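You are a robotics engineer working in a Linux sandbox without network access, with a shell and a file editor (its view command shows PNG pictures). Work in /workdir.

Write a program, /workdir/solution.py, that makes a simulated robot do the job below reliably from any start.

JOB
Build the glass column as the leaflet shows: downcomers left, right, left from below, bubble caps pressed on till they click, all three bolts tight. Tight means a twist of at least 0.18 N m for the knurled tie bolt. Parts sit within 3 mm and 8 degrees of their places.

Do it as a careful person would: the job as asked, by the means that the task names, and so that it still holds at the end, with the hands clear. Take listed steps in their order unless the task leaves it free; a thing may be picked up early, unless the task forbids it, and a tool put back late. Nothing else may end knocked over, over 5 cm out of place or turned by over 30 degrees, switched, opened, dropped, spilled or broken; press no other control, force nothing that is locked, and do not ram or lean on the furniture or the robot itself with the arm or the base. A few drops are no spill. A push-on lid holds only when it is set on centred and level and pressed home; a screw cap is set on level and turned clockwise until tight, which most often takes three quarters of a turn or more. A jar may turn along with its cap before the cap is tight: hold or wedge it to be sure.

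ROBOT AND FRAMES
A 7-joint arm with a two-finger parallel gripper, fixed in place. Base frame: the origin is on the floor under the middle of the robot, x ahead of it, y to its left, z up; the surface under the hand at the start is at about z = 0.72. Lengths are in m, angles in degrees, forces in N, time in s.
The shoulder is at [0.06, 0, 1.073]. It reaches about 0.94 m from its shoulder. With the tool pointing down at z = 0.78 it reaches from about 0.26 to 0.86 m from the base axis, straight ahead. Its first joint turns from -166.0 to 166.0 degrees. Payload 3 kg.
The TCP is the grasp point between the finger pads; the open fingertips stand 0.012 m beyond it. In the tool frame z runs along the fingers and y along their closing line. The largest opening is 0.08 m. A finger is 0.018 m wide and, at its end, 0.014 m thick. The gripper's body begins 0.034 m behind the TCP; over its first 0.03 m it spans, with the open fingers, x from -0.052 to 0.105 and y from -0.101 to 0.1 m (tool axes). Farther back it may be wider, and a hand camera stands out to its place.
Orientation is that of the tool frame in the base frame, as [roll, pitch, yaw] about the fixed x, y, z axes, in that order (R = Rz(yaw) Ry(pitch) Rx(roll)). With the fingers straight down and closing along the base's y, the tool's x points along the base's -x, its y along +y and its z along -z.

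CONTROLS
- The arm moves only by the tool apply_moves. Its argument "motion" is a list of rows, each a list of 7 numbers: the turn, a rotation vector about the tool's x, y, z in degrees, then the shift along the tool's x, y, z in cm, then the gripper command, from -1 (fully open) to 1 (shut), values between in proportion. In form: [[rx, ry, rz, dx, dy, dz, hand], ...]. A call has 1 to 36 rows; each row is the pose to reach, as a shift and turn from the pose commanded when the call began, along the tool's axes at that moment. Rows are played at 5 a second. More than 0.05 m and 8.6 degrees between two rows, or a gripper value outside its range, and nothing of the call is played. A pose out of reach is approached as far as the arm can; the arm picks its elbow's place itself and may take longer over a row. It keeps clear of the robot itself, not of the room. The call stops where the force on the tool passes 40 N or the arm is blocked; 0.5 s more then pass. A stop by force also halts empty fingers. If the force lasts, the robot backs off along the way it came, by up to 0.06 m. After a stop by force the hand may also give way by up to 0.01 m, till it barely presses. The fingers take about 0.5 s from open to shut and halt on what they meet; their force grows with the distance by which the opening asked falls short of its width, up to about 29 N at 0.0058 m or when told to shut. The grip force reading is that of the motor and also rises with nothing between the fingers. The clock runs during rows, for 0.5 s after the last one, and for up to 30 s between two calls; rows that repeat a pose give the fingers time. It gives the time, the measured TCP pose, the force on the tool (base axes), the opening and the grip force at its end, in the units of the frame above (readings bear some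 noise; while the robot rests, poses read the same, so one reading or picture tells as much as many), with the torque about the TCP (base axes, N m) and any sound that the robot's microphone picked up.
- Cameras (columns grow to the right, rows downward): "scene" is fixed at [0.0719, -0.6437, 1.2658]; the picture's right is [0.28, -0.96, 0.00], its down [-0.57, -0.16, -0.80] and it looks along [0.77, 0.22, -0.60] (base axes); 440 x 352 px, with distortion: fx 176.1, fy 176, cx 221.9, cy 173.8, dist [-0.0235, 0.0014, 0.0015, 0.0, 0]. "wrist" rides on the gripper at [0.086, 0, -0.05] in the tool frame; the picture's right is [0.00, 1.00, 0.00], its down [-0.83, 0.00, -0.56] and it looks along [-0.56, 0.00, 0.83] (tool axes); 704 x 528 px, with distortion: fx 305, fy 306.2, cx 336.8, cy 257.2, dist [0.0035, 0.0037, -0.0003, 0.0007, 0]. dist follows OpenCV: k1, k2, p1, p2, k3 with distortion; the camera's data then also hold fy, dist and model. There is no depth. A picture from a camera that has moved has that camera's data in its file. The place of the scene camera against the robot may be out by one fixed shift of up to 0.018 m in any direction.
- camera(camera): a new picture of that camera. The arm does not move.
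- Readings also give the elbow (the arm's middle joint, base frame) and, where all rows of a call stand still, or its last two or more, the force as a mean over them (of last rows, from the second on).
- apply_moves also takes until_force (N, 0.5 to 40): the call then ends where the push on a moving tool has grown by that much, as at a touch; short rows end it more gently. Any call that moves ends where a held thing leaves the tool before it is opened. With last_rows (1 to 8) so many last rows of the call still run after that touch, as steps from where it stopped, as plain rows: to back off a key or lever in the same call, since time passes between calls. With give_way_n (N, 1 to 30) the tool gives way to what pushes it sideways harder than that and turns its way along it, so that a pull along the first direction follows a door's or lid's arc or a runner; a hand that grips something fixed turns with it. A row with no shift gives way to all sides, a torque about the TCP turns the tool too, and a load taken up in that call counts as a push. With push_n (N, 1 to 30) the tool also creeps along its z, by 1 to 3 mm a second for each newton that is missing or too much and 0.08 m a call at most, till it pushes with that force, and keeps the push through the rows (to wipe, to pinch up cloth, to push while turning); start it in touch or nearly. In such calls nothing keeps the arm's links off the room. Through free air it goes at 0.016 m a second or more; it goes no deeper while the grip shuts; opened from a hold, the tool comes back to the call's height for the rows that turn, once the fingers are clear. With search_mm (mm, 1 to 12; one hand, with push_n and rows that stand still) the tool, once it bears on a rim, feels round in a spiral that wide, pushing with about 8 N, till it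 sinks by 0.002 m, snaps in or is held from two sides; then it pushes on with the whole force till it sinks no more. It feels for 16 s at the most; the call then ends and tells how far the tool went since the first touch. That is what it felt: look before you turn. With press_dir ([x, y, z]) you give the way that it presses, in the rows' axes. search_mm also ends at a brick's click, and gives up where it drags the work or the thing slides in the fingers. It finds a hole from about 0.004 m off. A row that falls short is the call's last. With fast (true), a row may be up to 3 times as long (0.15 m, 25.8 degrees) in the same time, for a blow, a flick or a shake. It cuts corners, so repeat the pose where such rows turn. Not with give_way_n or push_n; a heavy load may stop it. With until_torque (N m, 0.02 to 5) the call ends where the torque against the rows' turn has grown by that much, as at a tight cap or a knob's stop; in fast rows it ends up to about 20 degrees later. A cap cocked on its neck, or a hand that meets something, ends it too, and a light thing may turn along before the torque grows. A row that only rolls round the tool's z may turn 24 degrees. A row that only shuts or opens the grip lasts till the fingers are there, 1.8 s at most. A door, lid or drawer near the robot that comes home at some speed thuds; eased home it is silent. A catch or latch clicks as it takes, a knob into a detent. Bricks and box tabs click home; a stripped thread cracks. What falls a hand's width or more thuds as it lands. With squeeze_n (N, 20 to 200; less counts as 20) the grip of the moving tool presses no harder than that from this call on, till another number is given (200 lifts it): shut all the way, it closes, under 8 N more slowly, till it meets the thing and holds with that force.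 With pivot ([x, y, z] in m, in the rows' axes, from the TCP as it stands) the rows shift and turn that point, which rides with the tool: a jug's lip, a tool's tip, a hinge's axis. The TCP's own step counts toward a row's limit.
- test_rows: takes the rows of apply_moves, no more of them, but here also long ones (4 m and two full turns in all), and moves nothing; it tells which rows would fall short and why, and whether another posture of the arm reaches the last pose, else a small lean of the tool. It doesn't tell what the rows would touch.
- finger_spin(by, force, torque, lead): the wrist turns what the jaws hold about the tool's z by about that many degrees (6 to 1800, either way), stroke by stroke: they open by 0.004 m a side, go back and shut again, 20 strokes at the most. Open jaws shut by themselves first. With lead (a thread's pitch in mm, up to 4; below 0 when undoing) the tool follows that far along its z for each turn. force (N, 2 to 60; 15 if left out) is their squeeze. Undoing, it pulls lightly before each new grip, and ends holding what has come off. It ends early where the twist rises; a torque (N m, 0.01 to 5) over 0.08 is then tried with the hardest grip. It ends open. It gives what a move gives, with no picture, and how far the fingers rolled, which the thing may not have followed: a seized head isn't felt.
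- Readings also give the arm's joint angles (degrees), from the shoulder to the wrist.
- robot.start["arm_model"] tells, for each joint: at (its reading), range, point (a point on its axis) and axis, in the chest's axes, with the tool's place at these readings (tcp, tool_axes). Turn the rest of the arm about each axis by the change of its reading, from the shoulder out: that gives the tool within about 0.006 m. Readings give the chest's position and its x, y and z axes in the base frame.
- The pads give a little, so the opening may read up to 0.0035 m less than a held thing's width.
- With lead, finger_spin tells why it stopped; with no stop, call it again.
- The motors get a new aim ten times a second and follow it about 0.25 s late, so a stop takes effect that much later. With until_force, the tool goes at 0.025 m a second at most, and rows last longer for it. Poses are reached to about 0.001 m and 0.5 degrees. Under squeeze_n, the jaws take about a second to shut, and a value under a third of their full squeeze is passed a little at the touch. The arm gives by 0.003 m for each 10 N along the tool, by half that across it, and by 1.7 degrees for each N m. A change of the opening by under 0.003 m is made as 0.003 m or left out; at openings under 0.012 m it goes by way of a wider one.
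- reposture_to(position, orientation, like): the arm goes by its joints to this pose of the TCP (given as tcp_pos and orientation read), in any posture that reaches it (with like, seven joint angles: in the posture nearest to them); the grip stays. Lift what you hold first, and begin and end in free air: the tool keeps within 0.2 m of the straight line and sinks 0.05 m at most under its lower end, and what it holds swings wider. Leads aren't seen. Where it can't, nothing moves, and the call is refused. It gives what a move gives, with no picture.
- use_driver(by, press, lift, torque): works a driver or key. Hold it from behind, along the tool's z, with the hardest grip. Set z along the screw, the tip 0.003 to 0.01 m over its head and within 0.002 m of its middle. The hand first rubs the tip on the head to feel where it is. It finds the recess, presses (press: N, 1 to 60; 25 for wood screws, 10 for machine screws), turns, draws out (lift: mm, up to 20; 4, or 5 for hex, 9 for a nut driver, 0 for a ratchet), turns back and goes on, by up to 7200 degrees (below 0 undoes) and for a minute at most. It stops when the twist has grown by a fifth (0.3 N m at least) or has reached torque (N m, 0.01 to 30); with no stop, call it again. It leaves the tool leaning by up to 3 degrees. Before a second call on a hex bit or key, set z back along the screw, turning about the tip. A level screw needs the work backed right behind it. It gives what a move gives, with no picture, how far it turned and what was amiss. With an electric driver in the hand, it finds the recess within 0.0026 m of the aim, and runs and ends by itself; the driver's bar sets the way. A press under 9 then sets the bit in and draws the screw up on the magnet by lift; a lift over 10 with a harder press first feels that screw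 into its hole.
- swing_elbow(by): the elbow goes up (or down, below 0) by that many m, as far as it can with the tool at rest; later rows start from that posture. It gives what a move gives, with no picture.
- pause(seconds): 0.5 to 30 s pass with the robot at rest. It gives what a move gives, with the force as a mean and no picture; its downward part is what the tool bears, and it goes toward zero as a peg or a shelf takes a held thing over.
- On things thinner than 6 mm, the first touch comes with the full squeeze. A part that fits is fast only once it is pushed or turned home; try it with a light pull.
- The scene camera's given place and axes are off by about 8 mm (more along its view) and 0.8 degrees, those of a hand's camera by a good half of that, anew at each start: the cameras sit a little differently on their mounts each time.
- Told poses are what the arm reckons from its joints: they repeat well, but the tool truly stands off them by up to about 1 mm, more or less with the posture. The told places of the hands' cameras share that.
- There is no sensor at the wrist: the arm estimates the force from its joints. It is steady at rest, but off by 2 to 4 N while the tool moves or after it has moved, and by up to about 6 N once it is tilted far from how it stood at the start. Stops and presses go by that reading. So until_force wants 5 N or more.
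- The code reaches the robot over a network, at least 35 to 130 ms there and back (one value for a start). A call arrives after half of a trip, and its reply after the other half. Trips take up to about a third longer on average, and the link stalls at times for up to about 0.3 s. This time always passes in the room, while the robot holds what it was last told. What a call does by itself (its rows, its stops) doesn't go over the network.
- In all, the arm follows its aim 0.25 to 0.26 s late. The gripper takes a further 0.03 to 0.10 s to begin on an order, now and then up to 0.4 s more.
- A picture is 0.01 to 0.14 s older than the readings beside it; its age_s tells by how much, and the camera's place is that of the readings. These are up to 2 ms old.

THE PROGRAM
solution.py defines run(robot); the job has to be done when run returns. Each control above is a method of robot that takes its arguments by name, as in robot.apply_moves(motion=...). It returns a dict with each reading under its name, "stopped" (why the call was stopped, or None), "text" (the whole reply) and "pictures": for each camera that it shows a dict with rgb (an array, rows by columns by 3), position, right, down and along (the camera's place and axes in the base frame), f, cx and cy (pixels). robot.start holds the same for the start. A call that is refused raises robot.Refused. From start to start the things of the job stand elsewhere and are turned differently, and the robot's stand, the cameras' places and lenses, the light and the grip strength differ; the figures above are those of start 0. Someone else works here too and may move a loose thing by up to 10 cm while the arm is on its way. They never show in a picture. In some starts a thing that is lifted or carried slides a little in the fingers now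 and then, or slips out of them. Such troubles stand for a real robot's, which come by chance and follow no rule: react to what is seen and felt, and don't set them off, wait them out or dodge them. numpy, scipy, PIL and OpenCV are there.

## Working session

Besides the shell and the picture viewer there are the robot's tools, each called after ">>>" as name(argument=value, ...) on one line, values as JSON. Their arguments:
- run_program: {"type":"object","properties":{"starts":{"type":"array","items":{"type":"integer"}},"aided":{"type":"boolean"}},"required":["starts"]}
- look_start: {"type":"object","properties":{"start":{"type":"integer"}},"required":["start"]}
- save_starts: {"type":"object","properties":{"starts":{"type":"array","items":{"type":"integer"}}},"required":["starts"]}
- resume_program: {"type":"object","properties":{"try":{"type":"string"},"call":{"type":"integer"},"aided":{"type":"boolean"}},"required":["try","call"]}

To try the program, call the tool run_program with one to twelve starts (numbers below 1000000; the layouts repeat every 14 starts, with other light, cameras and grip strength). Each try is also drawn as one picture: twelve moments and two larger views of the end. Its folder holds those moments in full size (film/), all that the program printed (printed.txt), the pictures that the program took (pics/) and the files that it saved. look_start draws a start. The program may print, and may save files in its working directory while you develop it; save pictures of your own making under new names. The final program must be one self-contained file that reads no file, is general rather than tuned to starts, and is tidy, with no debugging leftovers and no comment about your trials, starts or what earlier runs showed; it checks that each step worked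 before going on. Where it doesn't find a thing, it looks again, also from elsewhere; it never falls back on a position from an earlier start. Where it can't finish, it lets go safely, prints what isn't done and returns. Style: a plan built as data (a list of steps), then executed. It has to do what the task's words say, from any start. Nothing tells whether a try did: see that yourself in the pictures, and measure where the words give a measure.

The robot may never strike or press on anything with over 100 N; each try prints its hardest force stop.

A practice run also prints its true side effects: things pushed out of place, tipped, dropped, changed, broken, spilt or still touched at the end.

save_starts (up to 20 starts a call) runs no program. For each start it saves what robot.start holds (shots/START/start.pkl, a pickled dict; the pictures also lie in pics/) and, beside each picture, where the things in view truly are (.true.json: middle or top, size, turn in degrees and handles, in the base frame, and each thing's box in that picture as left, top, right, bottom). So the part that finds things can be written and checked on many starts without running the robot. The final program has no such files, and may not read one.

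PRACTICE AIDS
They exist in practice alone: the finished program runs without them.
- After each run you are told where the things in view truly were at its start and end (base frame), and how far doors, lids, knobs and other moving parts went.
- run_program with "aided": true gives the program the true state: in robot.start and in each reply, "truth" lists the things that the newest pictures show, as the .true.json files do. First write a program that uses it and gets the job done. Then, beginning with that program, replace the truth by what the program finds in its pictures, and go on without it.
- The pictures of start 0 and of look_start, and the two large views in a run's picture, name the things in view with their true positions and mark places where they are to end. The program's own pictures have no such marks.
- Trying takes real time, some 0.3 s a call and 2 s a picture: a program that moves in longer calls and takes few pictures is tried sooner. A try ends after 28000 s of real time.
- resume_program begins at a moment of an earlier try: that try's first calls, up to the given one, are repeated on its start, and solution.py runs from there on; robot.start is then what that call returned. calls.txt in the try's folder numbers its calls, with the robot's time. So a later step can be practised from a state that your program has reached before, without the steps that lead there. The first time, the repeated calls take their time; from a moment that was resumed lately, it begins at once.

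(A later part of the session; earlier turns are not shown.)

View /workdir/pics/m0.png

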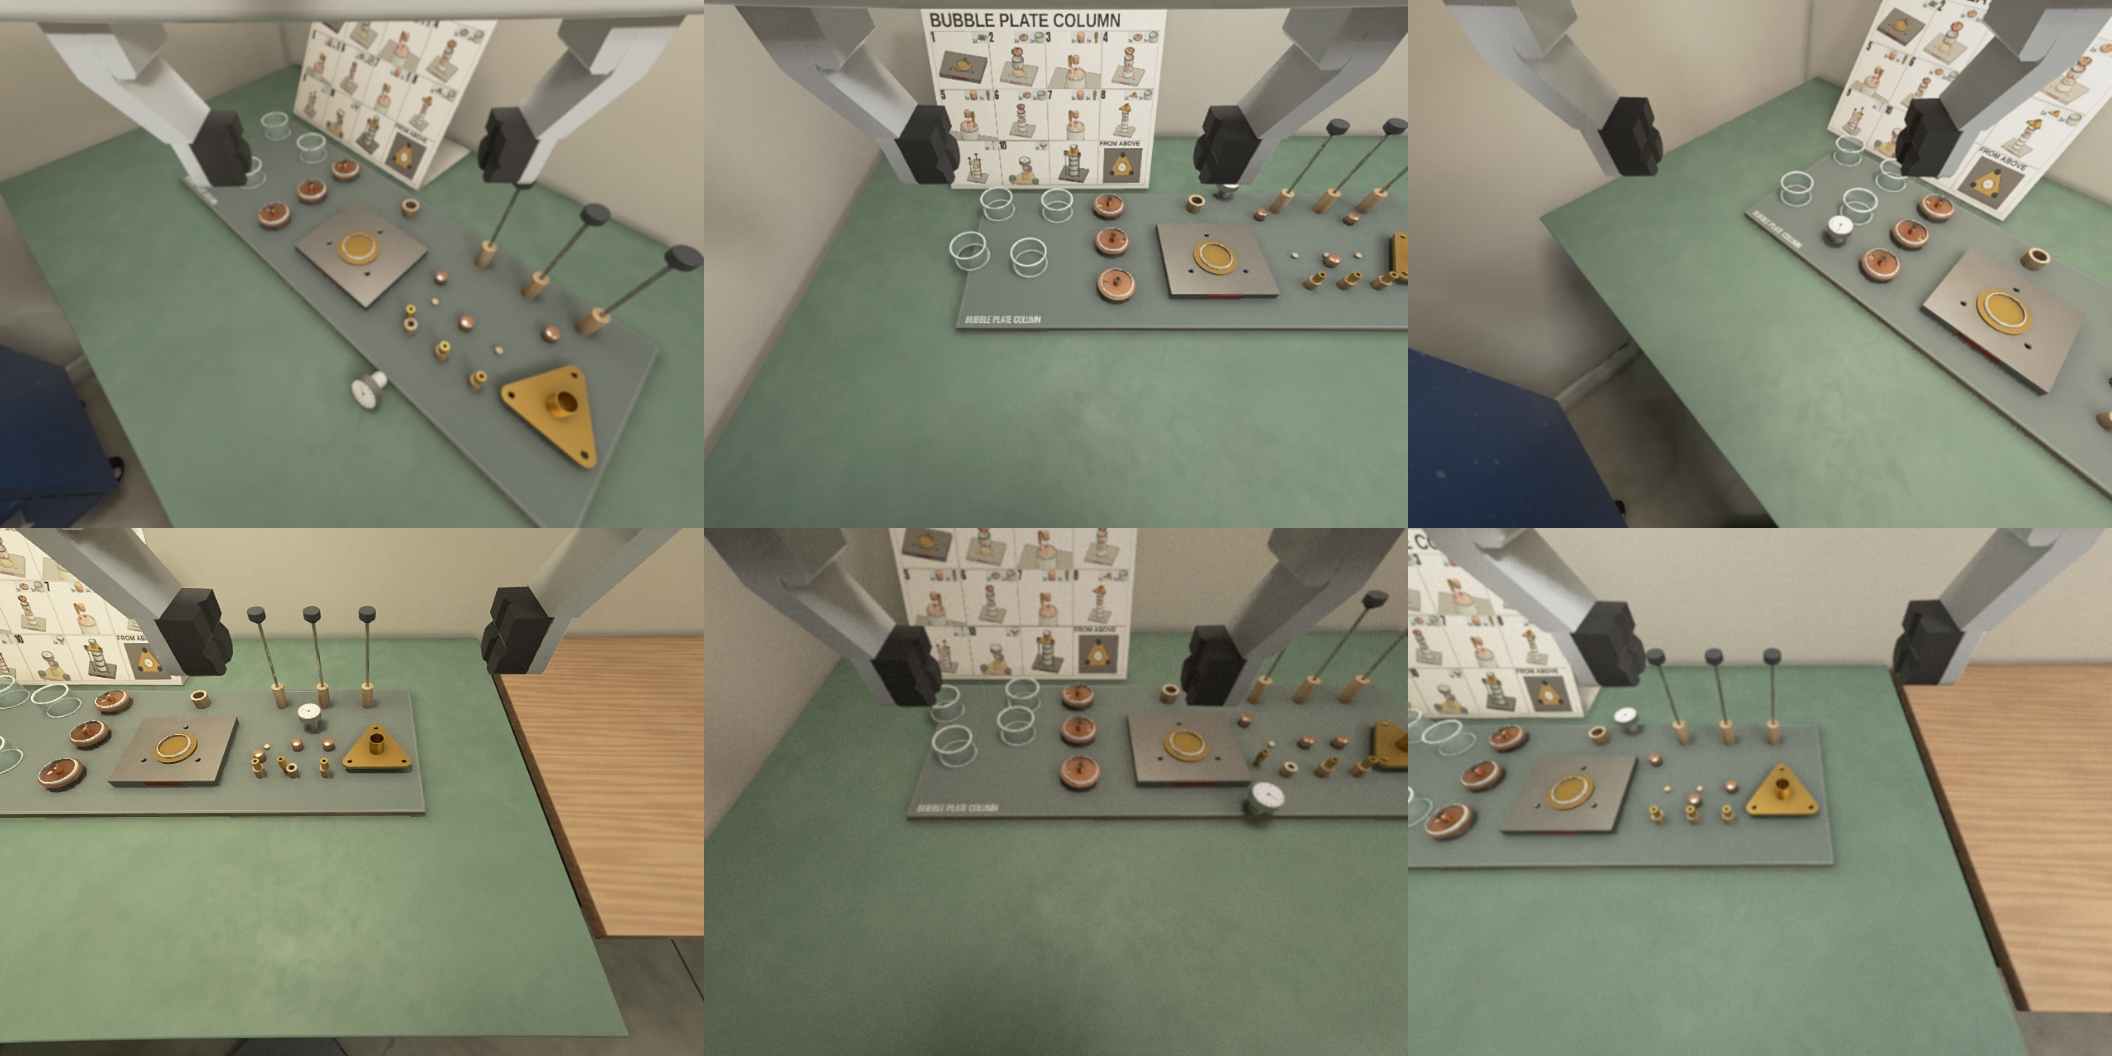

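View /workdir/pics/m6.png

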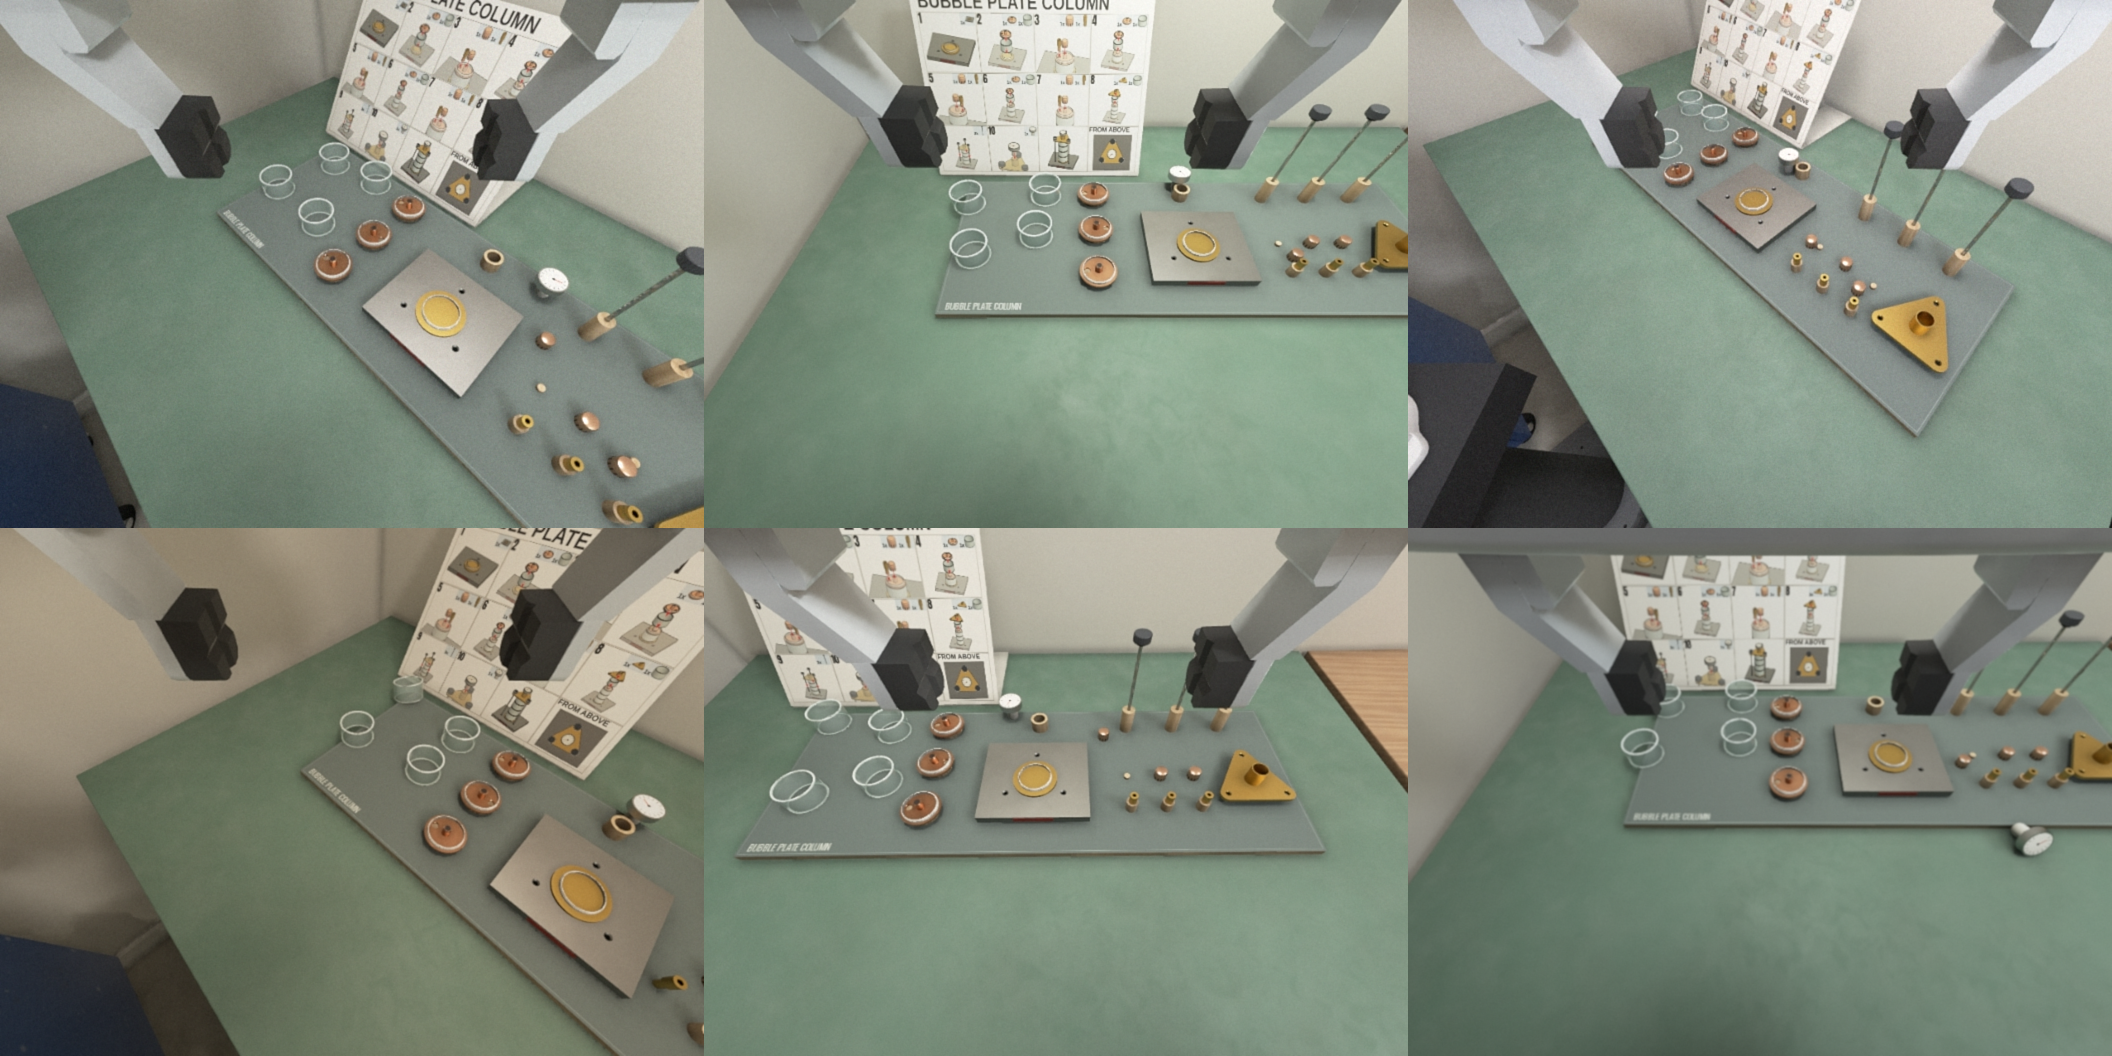

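View /workdir/pics/m12.png

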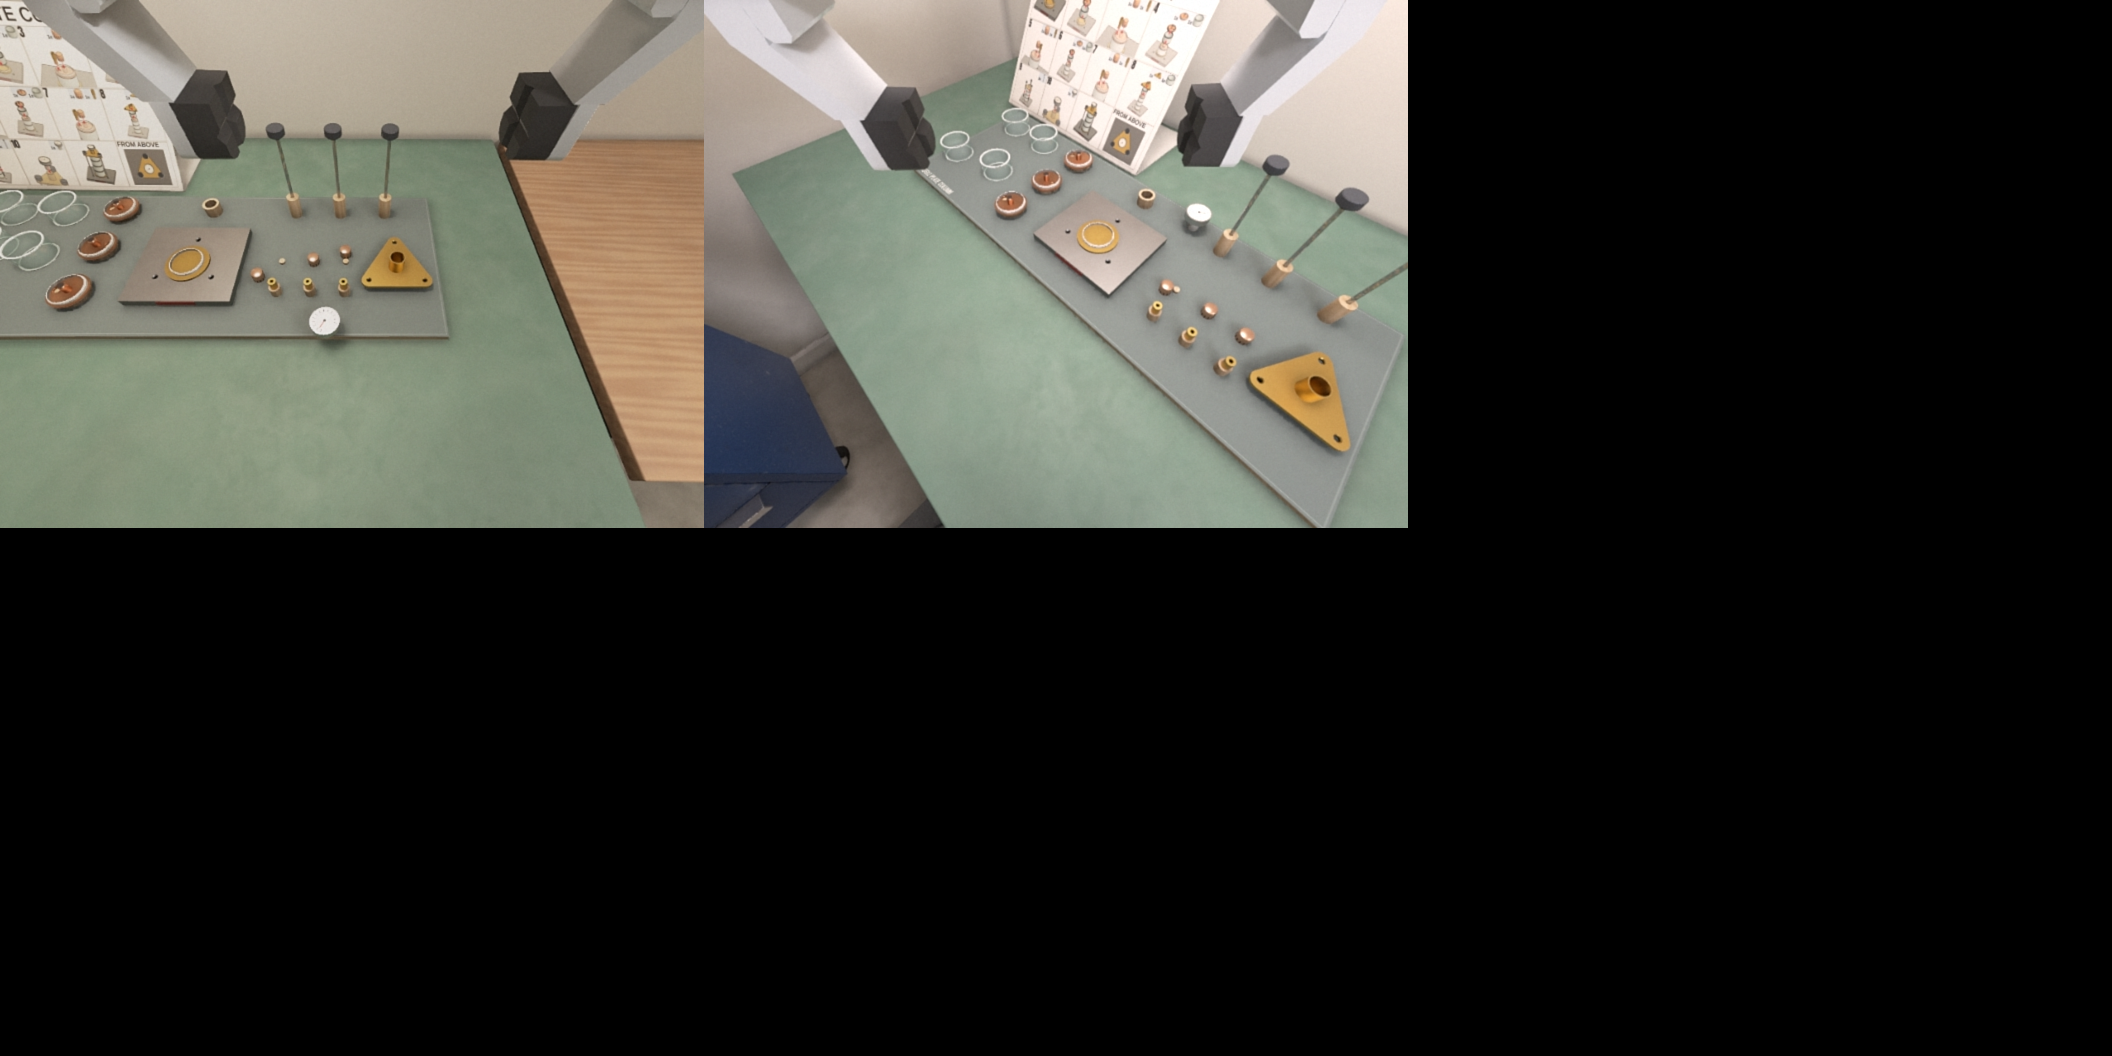

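```bash
mkdir -p /workdir/dev; cd /workdir; cat > dev/lib0.py <<'E'
import numpy as np, pickle, json
from scipy.spatial.transform import Rotation as Rot
DOWN=np.diag([-1.,1,-1])
def Rz(a): return Rot.from_euler('z',a,degrees=True).as_matrix()
def Ry(a): return Rot.from_euler('y',a,degrees=True).as_matrix()
def Rx(a): return Rot.from_euler('x',a,degrees=True).as_matrix()
class Arm:
    def __init__(s,robot):
        s.r=robot; s.take(robot.start); s.cp,s.cR=s.p.copy(),s.R.copy(); s.g=-1; s.n=0
    def take(s,o):
        s.o=o; s.p=np.array(o['tcp_pos']); s.R=Rot.from_euler('xyz',o['orientation'],degrees=True).as_matrix(); return o
    def rows(s,p,R,g,step=.04,turn=7,hold=0):
        d=s.cR.T@(p-s.cp); w=Rot.from_matrix(s.cR.T@R).as_rotvec(degrees=True)
        n=int(max(1,np.ceil(np.linalg.norm(d)/step),np.ceil(np.linalg.norm(w)/turn)))
        r=[[*(w*k/n),*(d*100*k/n),g] for k in range(1,n+1)]
        return [list(map(float,x)) for x in r+[r[-1]]*hold]
    def go(s,p=None,R=None,g=None,step=.04,turn=7,hold=0,say=True,**kw):
        p=s.cp if p is None else np.array(p,float); R=s.cR if R is None else R
        if g is not None: s.g=g
        o=s.take(s.r.apply_moves(motion=s.rows(p,R,s.g,step,turn,hold),**kw))
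        if o['stopped'] or 'push_n' in kw or np.linalg.norm(s.p-p)>.01: s.cp,s.cR=s.p.copy(),s.R.copy()
        else: s.cp,s.cR=p.copy(),R.copy()
        if say: print('go',np.round(p,4),'->',s.p,o['orientation'],'F',o['wrist_force'],'M',o['moment'],'w',o['width'],o['finger_force'],o['stopped'],o['time_s'],o['joint angles'],{k:v for k,v in o.items() if k not in KNOWN})
        return o
    def pic(s,name=None):
        o=s.r.camera(camera='wrist'); s.n+=1
        pickle.dump(o,open(f'{name or s.n}.pkl','wb')); return o
KNOWN={'stopped','text','time_s','tcp_pos','orientation','wrist_force','moment','width','finger_force','joint angles','elbow','chest position','chest axes','pictures','truth'}
E
cat dev/lib0.py > solution.py; cat >> solution.py <<'E'
def run(robot):
    a=Arm(robot)
    print(robot.start['text'], robot.start.get('truth'))
    print([x for x in dir(robot) if not x.startswith('_')])
    o=a.go([.66,.38,1.05],Ry(-25)@DOWN); print(o['text'],o.keys(),o['pictures'].keys())
    o=a.pic(); print(o['text'],o.keys())
    for y in (.46,.30):
        for z in (1.05,.95):
            a.go([.76,y,z],Ry(-35)@DOWN); a.pic()
    a.go([.68,.3,.95],DOWN); a.pic()
    a.go([.62,.28,.81],DOWN); a.pic()
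    a.go([.70,.386,.81],DOWN); a.pic()
    a.go([.70,.12,.85],DOWN); a.pic()
    a.go([.80,.11,.81],DOWN); a.pic()
    a.go([.62,.11,.85],DOWN)
    a.go([.63,-.07,.80],DOWN); a.pic()
    a.go([.66,-.235,.83],DOWN); a.pic()
    a.go([.66,-.1,.97],DOWN); a.pic()
    a.go([.77,-.05,.96],DOWN); a.pic()
    for p in ([.79,.5,.755],[.77,.495,.755],[.765,.38,.755],[.933,-.145,.755],[.79,.5,.85],[.79,.5,.95]):
        print(p,robot.test_rows(motion=a.rows(np.array(p),DOWN,-1))['text'])
E
```

```text
(no output)
```

>>> run_program(starts=[7], aided=true)

```text
start 7: the program ran to its end; ended at 25 s after 35 calls; force stops 0; side effects: none; picture: runs/003_start7/film.png
truly, at the start (base frame, m): sight glass middle [0.753, 0.518, 0.749], turned 17.0 degrees; bubble plate middle [0.77, 0.28, 0.75], turned 90.0 degrees; brass downcomer middle [0.595, -0.04, 0.75], turned -90.0 degrees; sight glass middle [0.776, 0.373, 0.749], turned 28.0 degrees; bubble plate middle [0.68, 0.28, 0.75], turned -90.0 degrees; brass downcomer middle [0.595, -0.095, 0.75], turned -90.0 degrees; sight glass middle [0.631, 0.49, 0.749], turned -16.0 degrees; bubble plate middle [0.59, 0.28, 0.75], turned 90.0 degrees; brass downcomer middle [0.595, -0.15, 0.75], turned -90.0 degrees; sight glass middle [0.674, 0.386, 0.749], turned -36.0 degrees; three-lobed head flange middle [0.648, -0.235, 0.757], turned -90.0 degrees; dial thermometer middle [0.802, 0.112, 0.752], turned -3.0 degrees; bubble cap middle [0.626, -0.055, 0.741], turned -92.0 degrees; bubble cap middle [0.655, -0.095, 0.741], turned -90.0 degrees; bubble cap middle [0.655, -0.15, 0.741], turned -90.0 degrees; knurled tie bolt middle [0.77, -0.05, 0.821], turned -90.0 degrees
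truly, at the end (base frame, m): sight glass middle [0.753, 0.518, 0.749], turned 17.0 degrees; bubble plate middle [0.77, 0.28, 0.75], turned 90.0 degrees; sight glass middle [0.776, 0.373, 0.749], turned 28.0 degrees; bubble plate middle [0.68, 0.28, 0.75], turned -90.0 degrees; sight glass middle [0.631, 0.49, 0.749], turned -16.0 degrees; bubble plate middle [0.59, 0.28, 0.75], turned 90.0 degrees; sight glass middle [0.674, 0.386, 0.749], turned -36.0 degrees; three-lobed head flange middle [0.648, -0.235, 0.757], turned -90.0 degrees; dial thermometer middle [0.802, 0.112, 0.752], turned -3.0 degrees; bubble cap middle [0.626, -0.055, 0.741], turned -92.0 degrees; bubble cap middle [0.655, -0.095, 0.741], turned -90.0 degrees; bubble cap middle [0.655, -0.15, 0.741], turned -90.0 degrees; knurled tie bolt middle [0.77, -0.05, 0.821], turned -90.0 degrees; knurled tie bolt middle [0.77, -0.135, 0.821], turned -90.0 degrees; knurled tie bolt middle [0.77, -0.22, 0.821], turned -90.0 degrees; column kit board middle [0.67, 0.11, 0.748], turned -90.0 degrees
2.8, 0.5, 1.1] M [-0.21, 0.42, 0.0] w 0.0799 0.1 None 14.7 [6.5, 34.2, 4.4, 104.3, -3.3, 41.5, 12.6] {"joints allow a turn about the tool's z of": [140.0, -250.0]}
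go [0.8  0.11 0.81] -> [0.8    0.11   0.8094] [179.9, -0.1, -180.0] F [1.0, 1.4, 0.6] M [-0.2, 0.16, 0.16] w 0.0799 0.1 None 16.1 [6.0, 55.1, 3.4, 72.8, -3.4, 52.3, 10.1] {"joints allow a turn about the tool's z of": [120.0, -240.0]}
go [0.62 0.11 0.85] -> [0.6193 0.1099 0.8492] [179.8, 0.2, 179.9] F [1.6, -0.6, 0.3] M [-0.01, 0.28, 0.08] w 0.0799 0.2 None 18.0 [6.6, 23.3, 4.4, 123.2, -2.9, 33.4, 13.2] {"joints allow a turn about the tool's z of": [140.0, -260.0]}
go [ 0.63 -0.07  0.8 ] -> [ 0.63   -0.0694  0.7992] [179.7, 0.0, 180.0] F [0.3, 2.0, 2.0] M [-0.31, 0.19, -0.03] w 0.0799 0.0 None 19.6 [-8.6, 30.3, 1.5, 121.2, -1.0, 28.5, -6.4] {"joints allow a turn about the tool's z of": [160.0, -240.0]}
go [ 0.66  -0.235  0.83 ] -> [ 0.6597 -0.2346  0.8295] [179.7, 0.0, 180.0] F [1.2, 0.9, 1.6] M [-0.18, 0.35, 0.12] w 0.0799 0.1 None 21.2 [-21.3, 35.4, -0.1, 105.5, 0.6, 39.2, -21.9] {"joints allow a turn about the tool's z of": [170.0, -220.0]}
go [ 0.66 -0.1   0.97] -> [ 0.6592 -0.0998  0.9692] [180.0, 0.0, 179.8] F [1.2, -1.9, 1.1] M [0.21, 0.23, 0.0] w 0.0799 0.1 None 22.9 [-11.6, 16.4, 2.3, 112.4, -0.8, 51.1, -8.8] {"joints allow a turn about the tool's z of": [130.0, -210.0]}
go [ 0.77 -0.05  0.96] -> [ 0.7704 -0.0491  0.9601] [179.9, -0.1, 179.9] F [1.1, 0.4, -0.1] M [-0.15, 0.1, -0.03] w 0.0799 0.0 None 24.4 [-6.6, 35.2, 3.3, 84.3, -2.1, 60.7, -2.8] {"joints allow a turn about the tool's z of": [130.0, -220.0]}
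[0.79, 0.5, 0.755] would fall short: row 12, 13, 14, 15 (row 12: the arm is stretched; short by 0.04 m and 0.0 degrees; no clear posture reaches the last pose from here)
[0.77, 0.495, 0.755] would fall short: row 12, 13, 14, 15 (row 12: the arm is stretched; short by 0.008 m and 0.0 degrees; no clear posture reaches the last pose from here)
[0.765, 0.38, 0.755] every row is in reach
[0.933, -0.145, 0.755] would fall short: row 4, 5, 6, 7 (row 4: the arm is stretched; short by 0.003 m and 0.0 degrees; no clear posture reaches the last pose from here)
[0.79, 0.5, 0.85] would fall short: row 12, 13, 14, 15 (row 12: the arm is stretched; short by 0.033 m and 0.0 degrees; no clear posture reaches the last pose from here)
[0.79, 0.5, 0.95] would fall short: row 11, 12, 13, 14 (row 11: the arm is stretched; short by 0.036 m and 0.0 degrees; no clear posture reaches the last pose from here)
```

```bash
cd /workdir; ls -R runs/003_start7 | head -80; cut -c1-700 runs/003_start7/printed.txt | head -70; cat runs/003_start7/calls.txt | head
```

```text
runs/003_start7:
1.pkl
10.pkl
11.pkl
12.pkl
13.pkl
14.pkl
2.pkl
3.pkl
4.pkl
5.pkl
6.pkl
7.pkl
8.pkl
9.pkl
calls.txt
film
film.png
pics
printed.txt
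solution.py

runs/003_start7/film:
00_0s.png
01_0s.png
02_7s.png
03_7s.png
04_13s.png
05_13s.png
06_18s.png
07_18s.png
08_23s.png
09_23s.png
10_25s.png
11_25s.png

runs/003_start7/pics:
000_scene.json
000_scene.png
000_wrist.json
000_wrist.png
002_wrist.json
002_wrist.png
004_wrist.json
004_wrist.png
006_wrist.json
006_wrist.png
009_wrist.json
009_wrist.png
011_wrist.json
011_wrist.png
013_wrist.json
013_wrist.png
015_wrist.json
015_wrist.png
018_wrist.json
018_wrist.png
020_wrist.json
020_wrist.png
022_wrist.json
022_wrist.png
026_wrist.json
026_wrist.png
028_wrist.json
028_wrist.png
030_wrist.json
030_wrist.png
033_wrist.json
033_wrist.png
time_s: 0.0
tcp_pos: [0.4031, 0.3288, 1.1001]
orientation: [180.0, 0.0, 180.0]
wrist_force: [0.0, 0.0, 0.0]
moment: [0.0, 0.0, 0.0]
width: 0.0799
finger_force: 0.0
joint angles: [43.1, -13.6, 0.6, 129.4, 0.2, 64.2, 43.6]
elbow: [0.0641, 0.004, 1.4]
chest position: [-0.0001, 0.0002, 1.073]
chest axes: [[1.0, 0.0, 0.0], [0.0, 1.0, 0.0], [0.0, 0.0, 1.0]] [{'name': 'sight glass', 'centre': [0.753, 0.518, 0.749], 'size': [0.061, 0.061, 0.034], 'yaw': 17.0, 'tilt': 0, 'foot_top_z': [0.732, 0.766]}, {'name': 'bubble plate', 'centre': [0.77, 0.28, 0.75], 'size': [0.06, 0.06, 0.022], 'yaw': 90.0, 'tilt': 0, 'foot_top_z': [0.739, 0.761]}, {'name': 'brass downcomer', 'centre': [0.595, -0.04, 0.75], 'size': [0.012, 0.012, 0.032], 'yaw': -90.0, 'tilt': 0, 'foot_top_z': [0.734, 0.766]}, {'name': 'sight glass', 'centre': [0.776, 0.373, 0.749], 'size': [0.061, 0.061, 0.034], 'yaw': 28.0, 'tilt': 0, 'foot_top_z': [0.732, 0.766]}, {'name': 'bubble plate', 'centre': [0.68, 0.28, 0.75], 'size': 
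['Refused', 'start']
go [0.66 0.38 1.05] -> [0.6602 0.3799 1.0505] [180.0, 24.6, 180.0] F [0.2, -0.2, -0.3] M [0.01, 0.14, 0.06] w 0.0799 0.2 None 2.0 [37.4, 20.1, -3.4, 101.0, -19.6, 39.9, 47.4] {"joints allow a turn about the tool's z of": [110.0, -270.0]}
time_s: 2.0
tcp_pos: [0.6602, 0.3799, 1.0505]
orientation: [180.0, 24.6, 180.0]
wrist_force: [0.2, -0.2, -0.3]
moment: [0.01, 0.14, 0.06]
width: 0.0799
finger_force: 0.2
joint angles: [37.4, 20.1, -3.4, 101.0, -19.6, 39.9, 47.4]
elbow: [0.211, 0.1091, 1.341]
joints allow a turn about the tool's z of: [110.0, -270.0]
chest position: [-0.0002, 0.0001, 1.073]
chest axes: [[1.0, 0.0, 0.0001], [0.0, 1.0, 0.0001], [-0.0001, -0.0001, 1.0]] dict_keys(['stopped', 'text', 'time_s', 'tcp_pos', 'orientation', 'wrist_force', 'moment', 'width', 'finger_force', 'joint angles', 'elbow', "joints allow a turn about the tool's z of", 'chest position', 'chest axes', 'truth', 'pictures']) dict_keys([])
taken dict_keys(['stopped', 'text', 'taken', 'truth', 'pictures'])
go [0.76 0.46 1.05] -> [0.7594 0.4602 1.0496] [-179.9, 34.5, 179.8] F [0.9, -1.6, 0.0] M [0.06, 0.09, 0.36] w 0.0799 0.0 None 3.5 [40.0, 43.2, -6.0, 67.7, -23.5, 43.2, 50.3] {"joints allow a turn about the tool's z of": [90.0, -270.0]}
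go [0.76 0.46 0.95] -> [0.7596 0.4604 0.9501] [179.9, 35.1, 179.7] F [1.6, 0.6, 0.6] M [-0.12, 0.25, 0.07] w 0.0799 0.1 None 4.9 [41.0, 49.5, -8.5, 71.6, -26.1, 33.1, 56.1] {"joints allow a turn about the tool's z of": [90.0, -280.0]}
go [0.76 0.3  1.05] -> [0.76   0.3001 1.0491] [179.7, 35.1, 179.8] F [0.2, -1.1, -1.0] M [-0.08, 0.15, 0.31] w 0.0799 0.0 None 6.6 [30.3, 26.2, -7.2, 96.8, -24.0, 26.8, 43.4] {"joints allow a turn about the tool's z of": [120.0, -270.0]}
go [0.76 0.3  0.95] -> [0.7601 0.3003 0.9505] [179.8, 35.2, 179.7] F [1.9, -0.5, 0.1] M [0.04, 0.26, 0.09] w 0.0799 0.2 None 7.9 [32.7, 34.7, -11.3, 98.7, -28.2, 16.7, 50.3] {"joints allow a turn about the tool's z of": [120.0, -280.0]}
go [0.68 0.3  0.95] -> [0.6796 0.3001 0.9501] [179.8, 0.2, 180.0] F [2.5, -0.3, 0.0] M [-0.04, 0.42, 0.04] w 0.0799 0.1 None 9.7 [19.8, 31.4, 7.1, 92.5, -4.3, 56.2, 28.3] {"joints allow a turn about the tool's z of": [100.0, -260.0]}
go [0.62 0.28 0.81] -> [0.62   0.2798 0.8098] [179.8, 0.1, 179.9] F [1.9, 0.6, 0.2] M [-0.26, 0.39, 0.09] w 0.0799 0.0 None 11.2 [20.6, 35.4, 6.0, 109.8, -5.9, 35.0, 30.4] {"joints allow a turn about the tool's z of": [120.0, -270.0]}
go [0.7   0.386 0.81 ] -> [0.6993 0.3869 0.8104] [-180.0, -0.1, 179.9] F [1.7, -0.5, -2.6] M [-0.16, 0.33, 0.11] w 0.0799 0.1 None 12.7 [27.0, 54.9, 5.9, 73.0, -6.0, 52.4, 34.1] {"joints allow a turn about the tool's z of": [100.0, -260.0]}
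go [0.7  0.12 0.85] -> [0.6994 0.1203 0.8496] [179.7, 0.1, -180.0] F [2.8, 0.5, 1.1] M [-0.21, 0.42, 0.0] w 0.0799 0.1 None 14.7 [6.5, 34.2, 4.4, 104.3, -3.3, 41.5, 12.6] {"joints allow a turn about the tool's z of": [140.0, -250.0]}
go [0.8  0.11 0.81] -> [0.8    0.11   0.8094] [179.9, -0.1, -180.0] F [1.0, 1.4, 0.6] M [-0.2, 0.16, 0.16] w 0.0799 0.1 None 16.1 [6.0, 55.1, 3.4, 72.8, -3.4, 52.3, 10.1] {"joints allow a turn about the tool's z of": [120.0, -240.0]}
go [0.62 0.11 0.85] -> [0.6193 0.1099 0.8492] [179.8, 0.2, 179.9] F [1.6, -0.6, 0.3] M [-0.01, 0.28, 0.08] w 0.0799 0.2 None 18.0 [6.6, 23.3, 4.4, 123.2, -2.9, 33.4, 13.2] {"joints allow a turn about the tool's z of": [140.0, -260.0]}
go [ 0.63 -0.07  0.8 ] -> [ 0.63   -0.0694  0.7992] [179.7, 0.0, 180.0] F [0.3, 2.0, 2.0] M [-0.31, 0.19, -0.03] w 0.0799 0.0 None 19.6 [-8.6, 30.3, 1.5, 121.2, -1.0, 28.5, -6.4] {"joints allow a turn about the tool's z of": [160.0, -240.0]}
go [ 0.66  -0.235  0.83 ] -> [ 0.6597 -0.2346  0.8295] [179.7, 0.0, 180.0] F [1.2, 0.9, 1.6] M [-0.18, 0.35, 0.12] w 0.0799 0.1 None 21.2 [-21.3, 35.4, -0.1, 105.5, 0.6, 39.2, -21.9] {"joints allow a turn about the tool's z of": [170.0, -220.0]}
go [ 0.66 -0.1   0.97] -> [ 0.6592 -0.0998  0.9692] [180.0, 0.0, 179.8] F [1.2, -1.9, 1.1] M [0.21, 0.23, 0.0] w 0.0799 0.1 None 22.9 [-11.6, 16.4, 2.3, 112.4, -0.8, 51.1, -8.8] {"joints allow a turn about the tool's z of": [130.0, -210.0]}
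go [ 0.77 -0.05  0.96] -> [ 0.7704 -0.0491  0.9601] [179.9, -0.1, 179.9] F [1.1, 0.4, -0.1] M [-0.15, 0.1, -0.03] w 0.0799 0.0 None 24.4 [-6.6, 35.2, 3.3, 84.3, -2.1, 60.7, -2.8] {"joints allow a turn about the tool's z of": [130.0, -220.0]}
[0.79, 0.5, 0.755] would fall short: row 12, 13, 14, 15 (row 12: the arm is stretched; short by 0.04 m and 0.0 degrees; no clear posture reaches the last pose from here)
[0.77, 0.495, 0.755] would fall short: row 12, 13, 14, 15 (row 12: the arm is stretched; short by 0.008 m and 0.0 degrees; no clear posture reaches the last pose from here)
[0.765, 0.38, 0.755] every row is in reach
[0.933, -0.145, 0.755] would fall short: row 4, 5, 6, 7 (row 4: the arm is stretched; short by 0.003 m and 0.0 degrees; no clear posture reaches the last pose from here)
[0.79, 0.5, 0.85] would fall short: row 12, 13, 14, 15 (row 12: the arm is stretched; short by 0.033 m and 0.0 degrees; no clear posture reaches the last pose from here)
[0.79, 0.5, 0.95] would fall short: row 11, 12, 13, 14 (row 11: the arm is stretched; short by 0.036 m and 0.0 degrees; no clear posture reaches the last pose from here)
1 2.0 s apply_moves
2 2.0 s camera
3 3.5 s apply_moves
4 3.5 s camera
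5 4.9 s apply_moves
6 5.0 s camera
7 6.6 s apply_moves
8 6.7 s camera
9 7.9 s apply_moves
10 7.9 s camera
```

View /workdir/runs/003_start7/film.png

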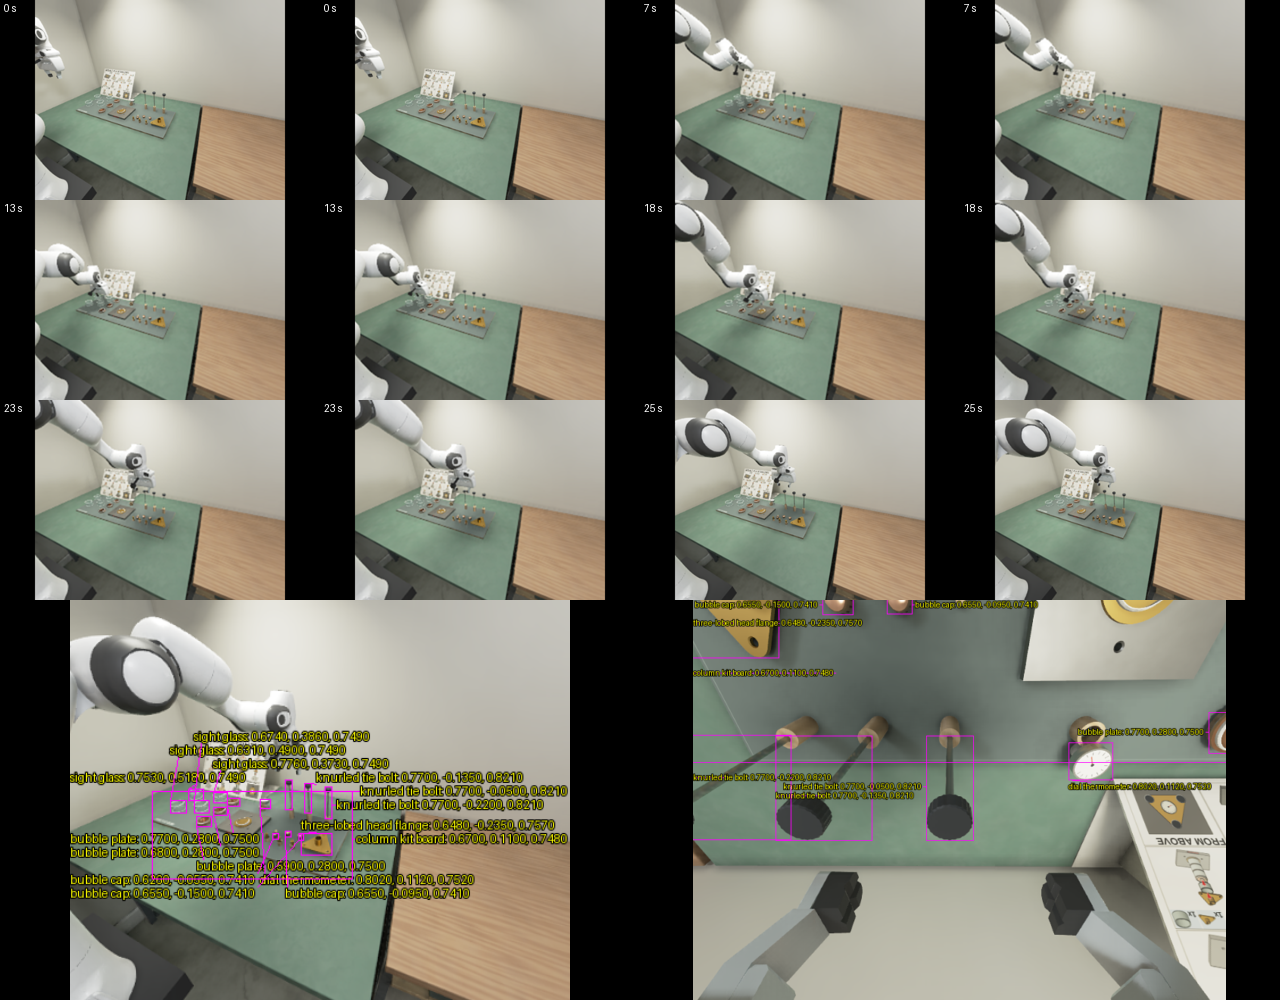

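```bash
cd /workdir; cat > dev/mont.py <<'E'
import sys,glob
from PIL import Image, ImageDraw
out=sys.argv[1]; cols=int(sys.argv[2]); sc=float(sys.argv[3]); fs=sys.argv[4:]
w,h=int(704*sc),int(528*sc)
W=Image.new('RGB',(w*cols,h*((len(fs)+cols-1)//cols)))
for i,f in enumerate(fs):
    im=Image.open(f).convert('RGB')
    if 'wrist' in f: im=im.rotate(180)
    im=im.resize((w,h),Image.LANCZOS); ImageDraw.Draw(im).text((3,3),f.split('/')[-1],fill=(255,255,0))
    W.paste(im,(w*(i%cols),h*(i//cols)))
W.save(out)
E
P=runs/003_start7/pics; python3 dev/mont.py pics/a.png 2 1.4 $P/004_wrist.png $P/009_wrist.png $P/006_wrist.png $P/011_wrist.png; python3 dev/mont.py pics/b.png 3 1 $P/0{15,18,20,22,26,28}_wrist.png
```

```text
(no output)
```

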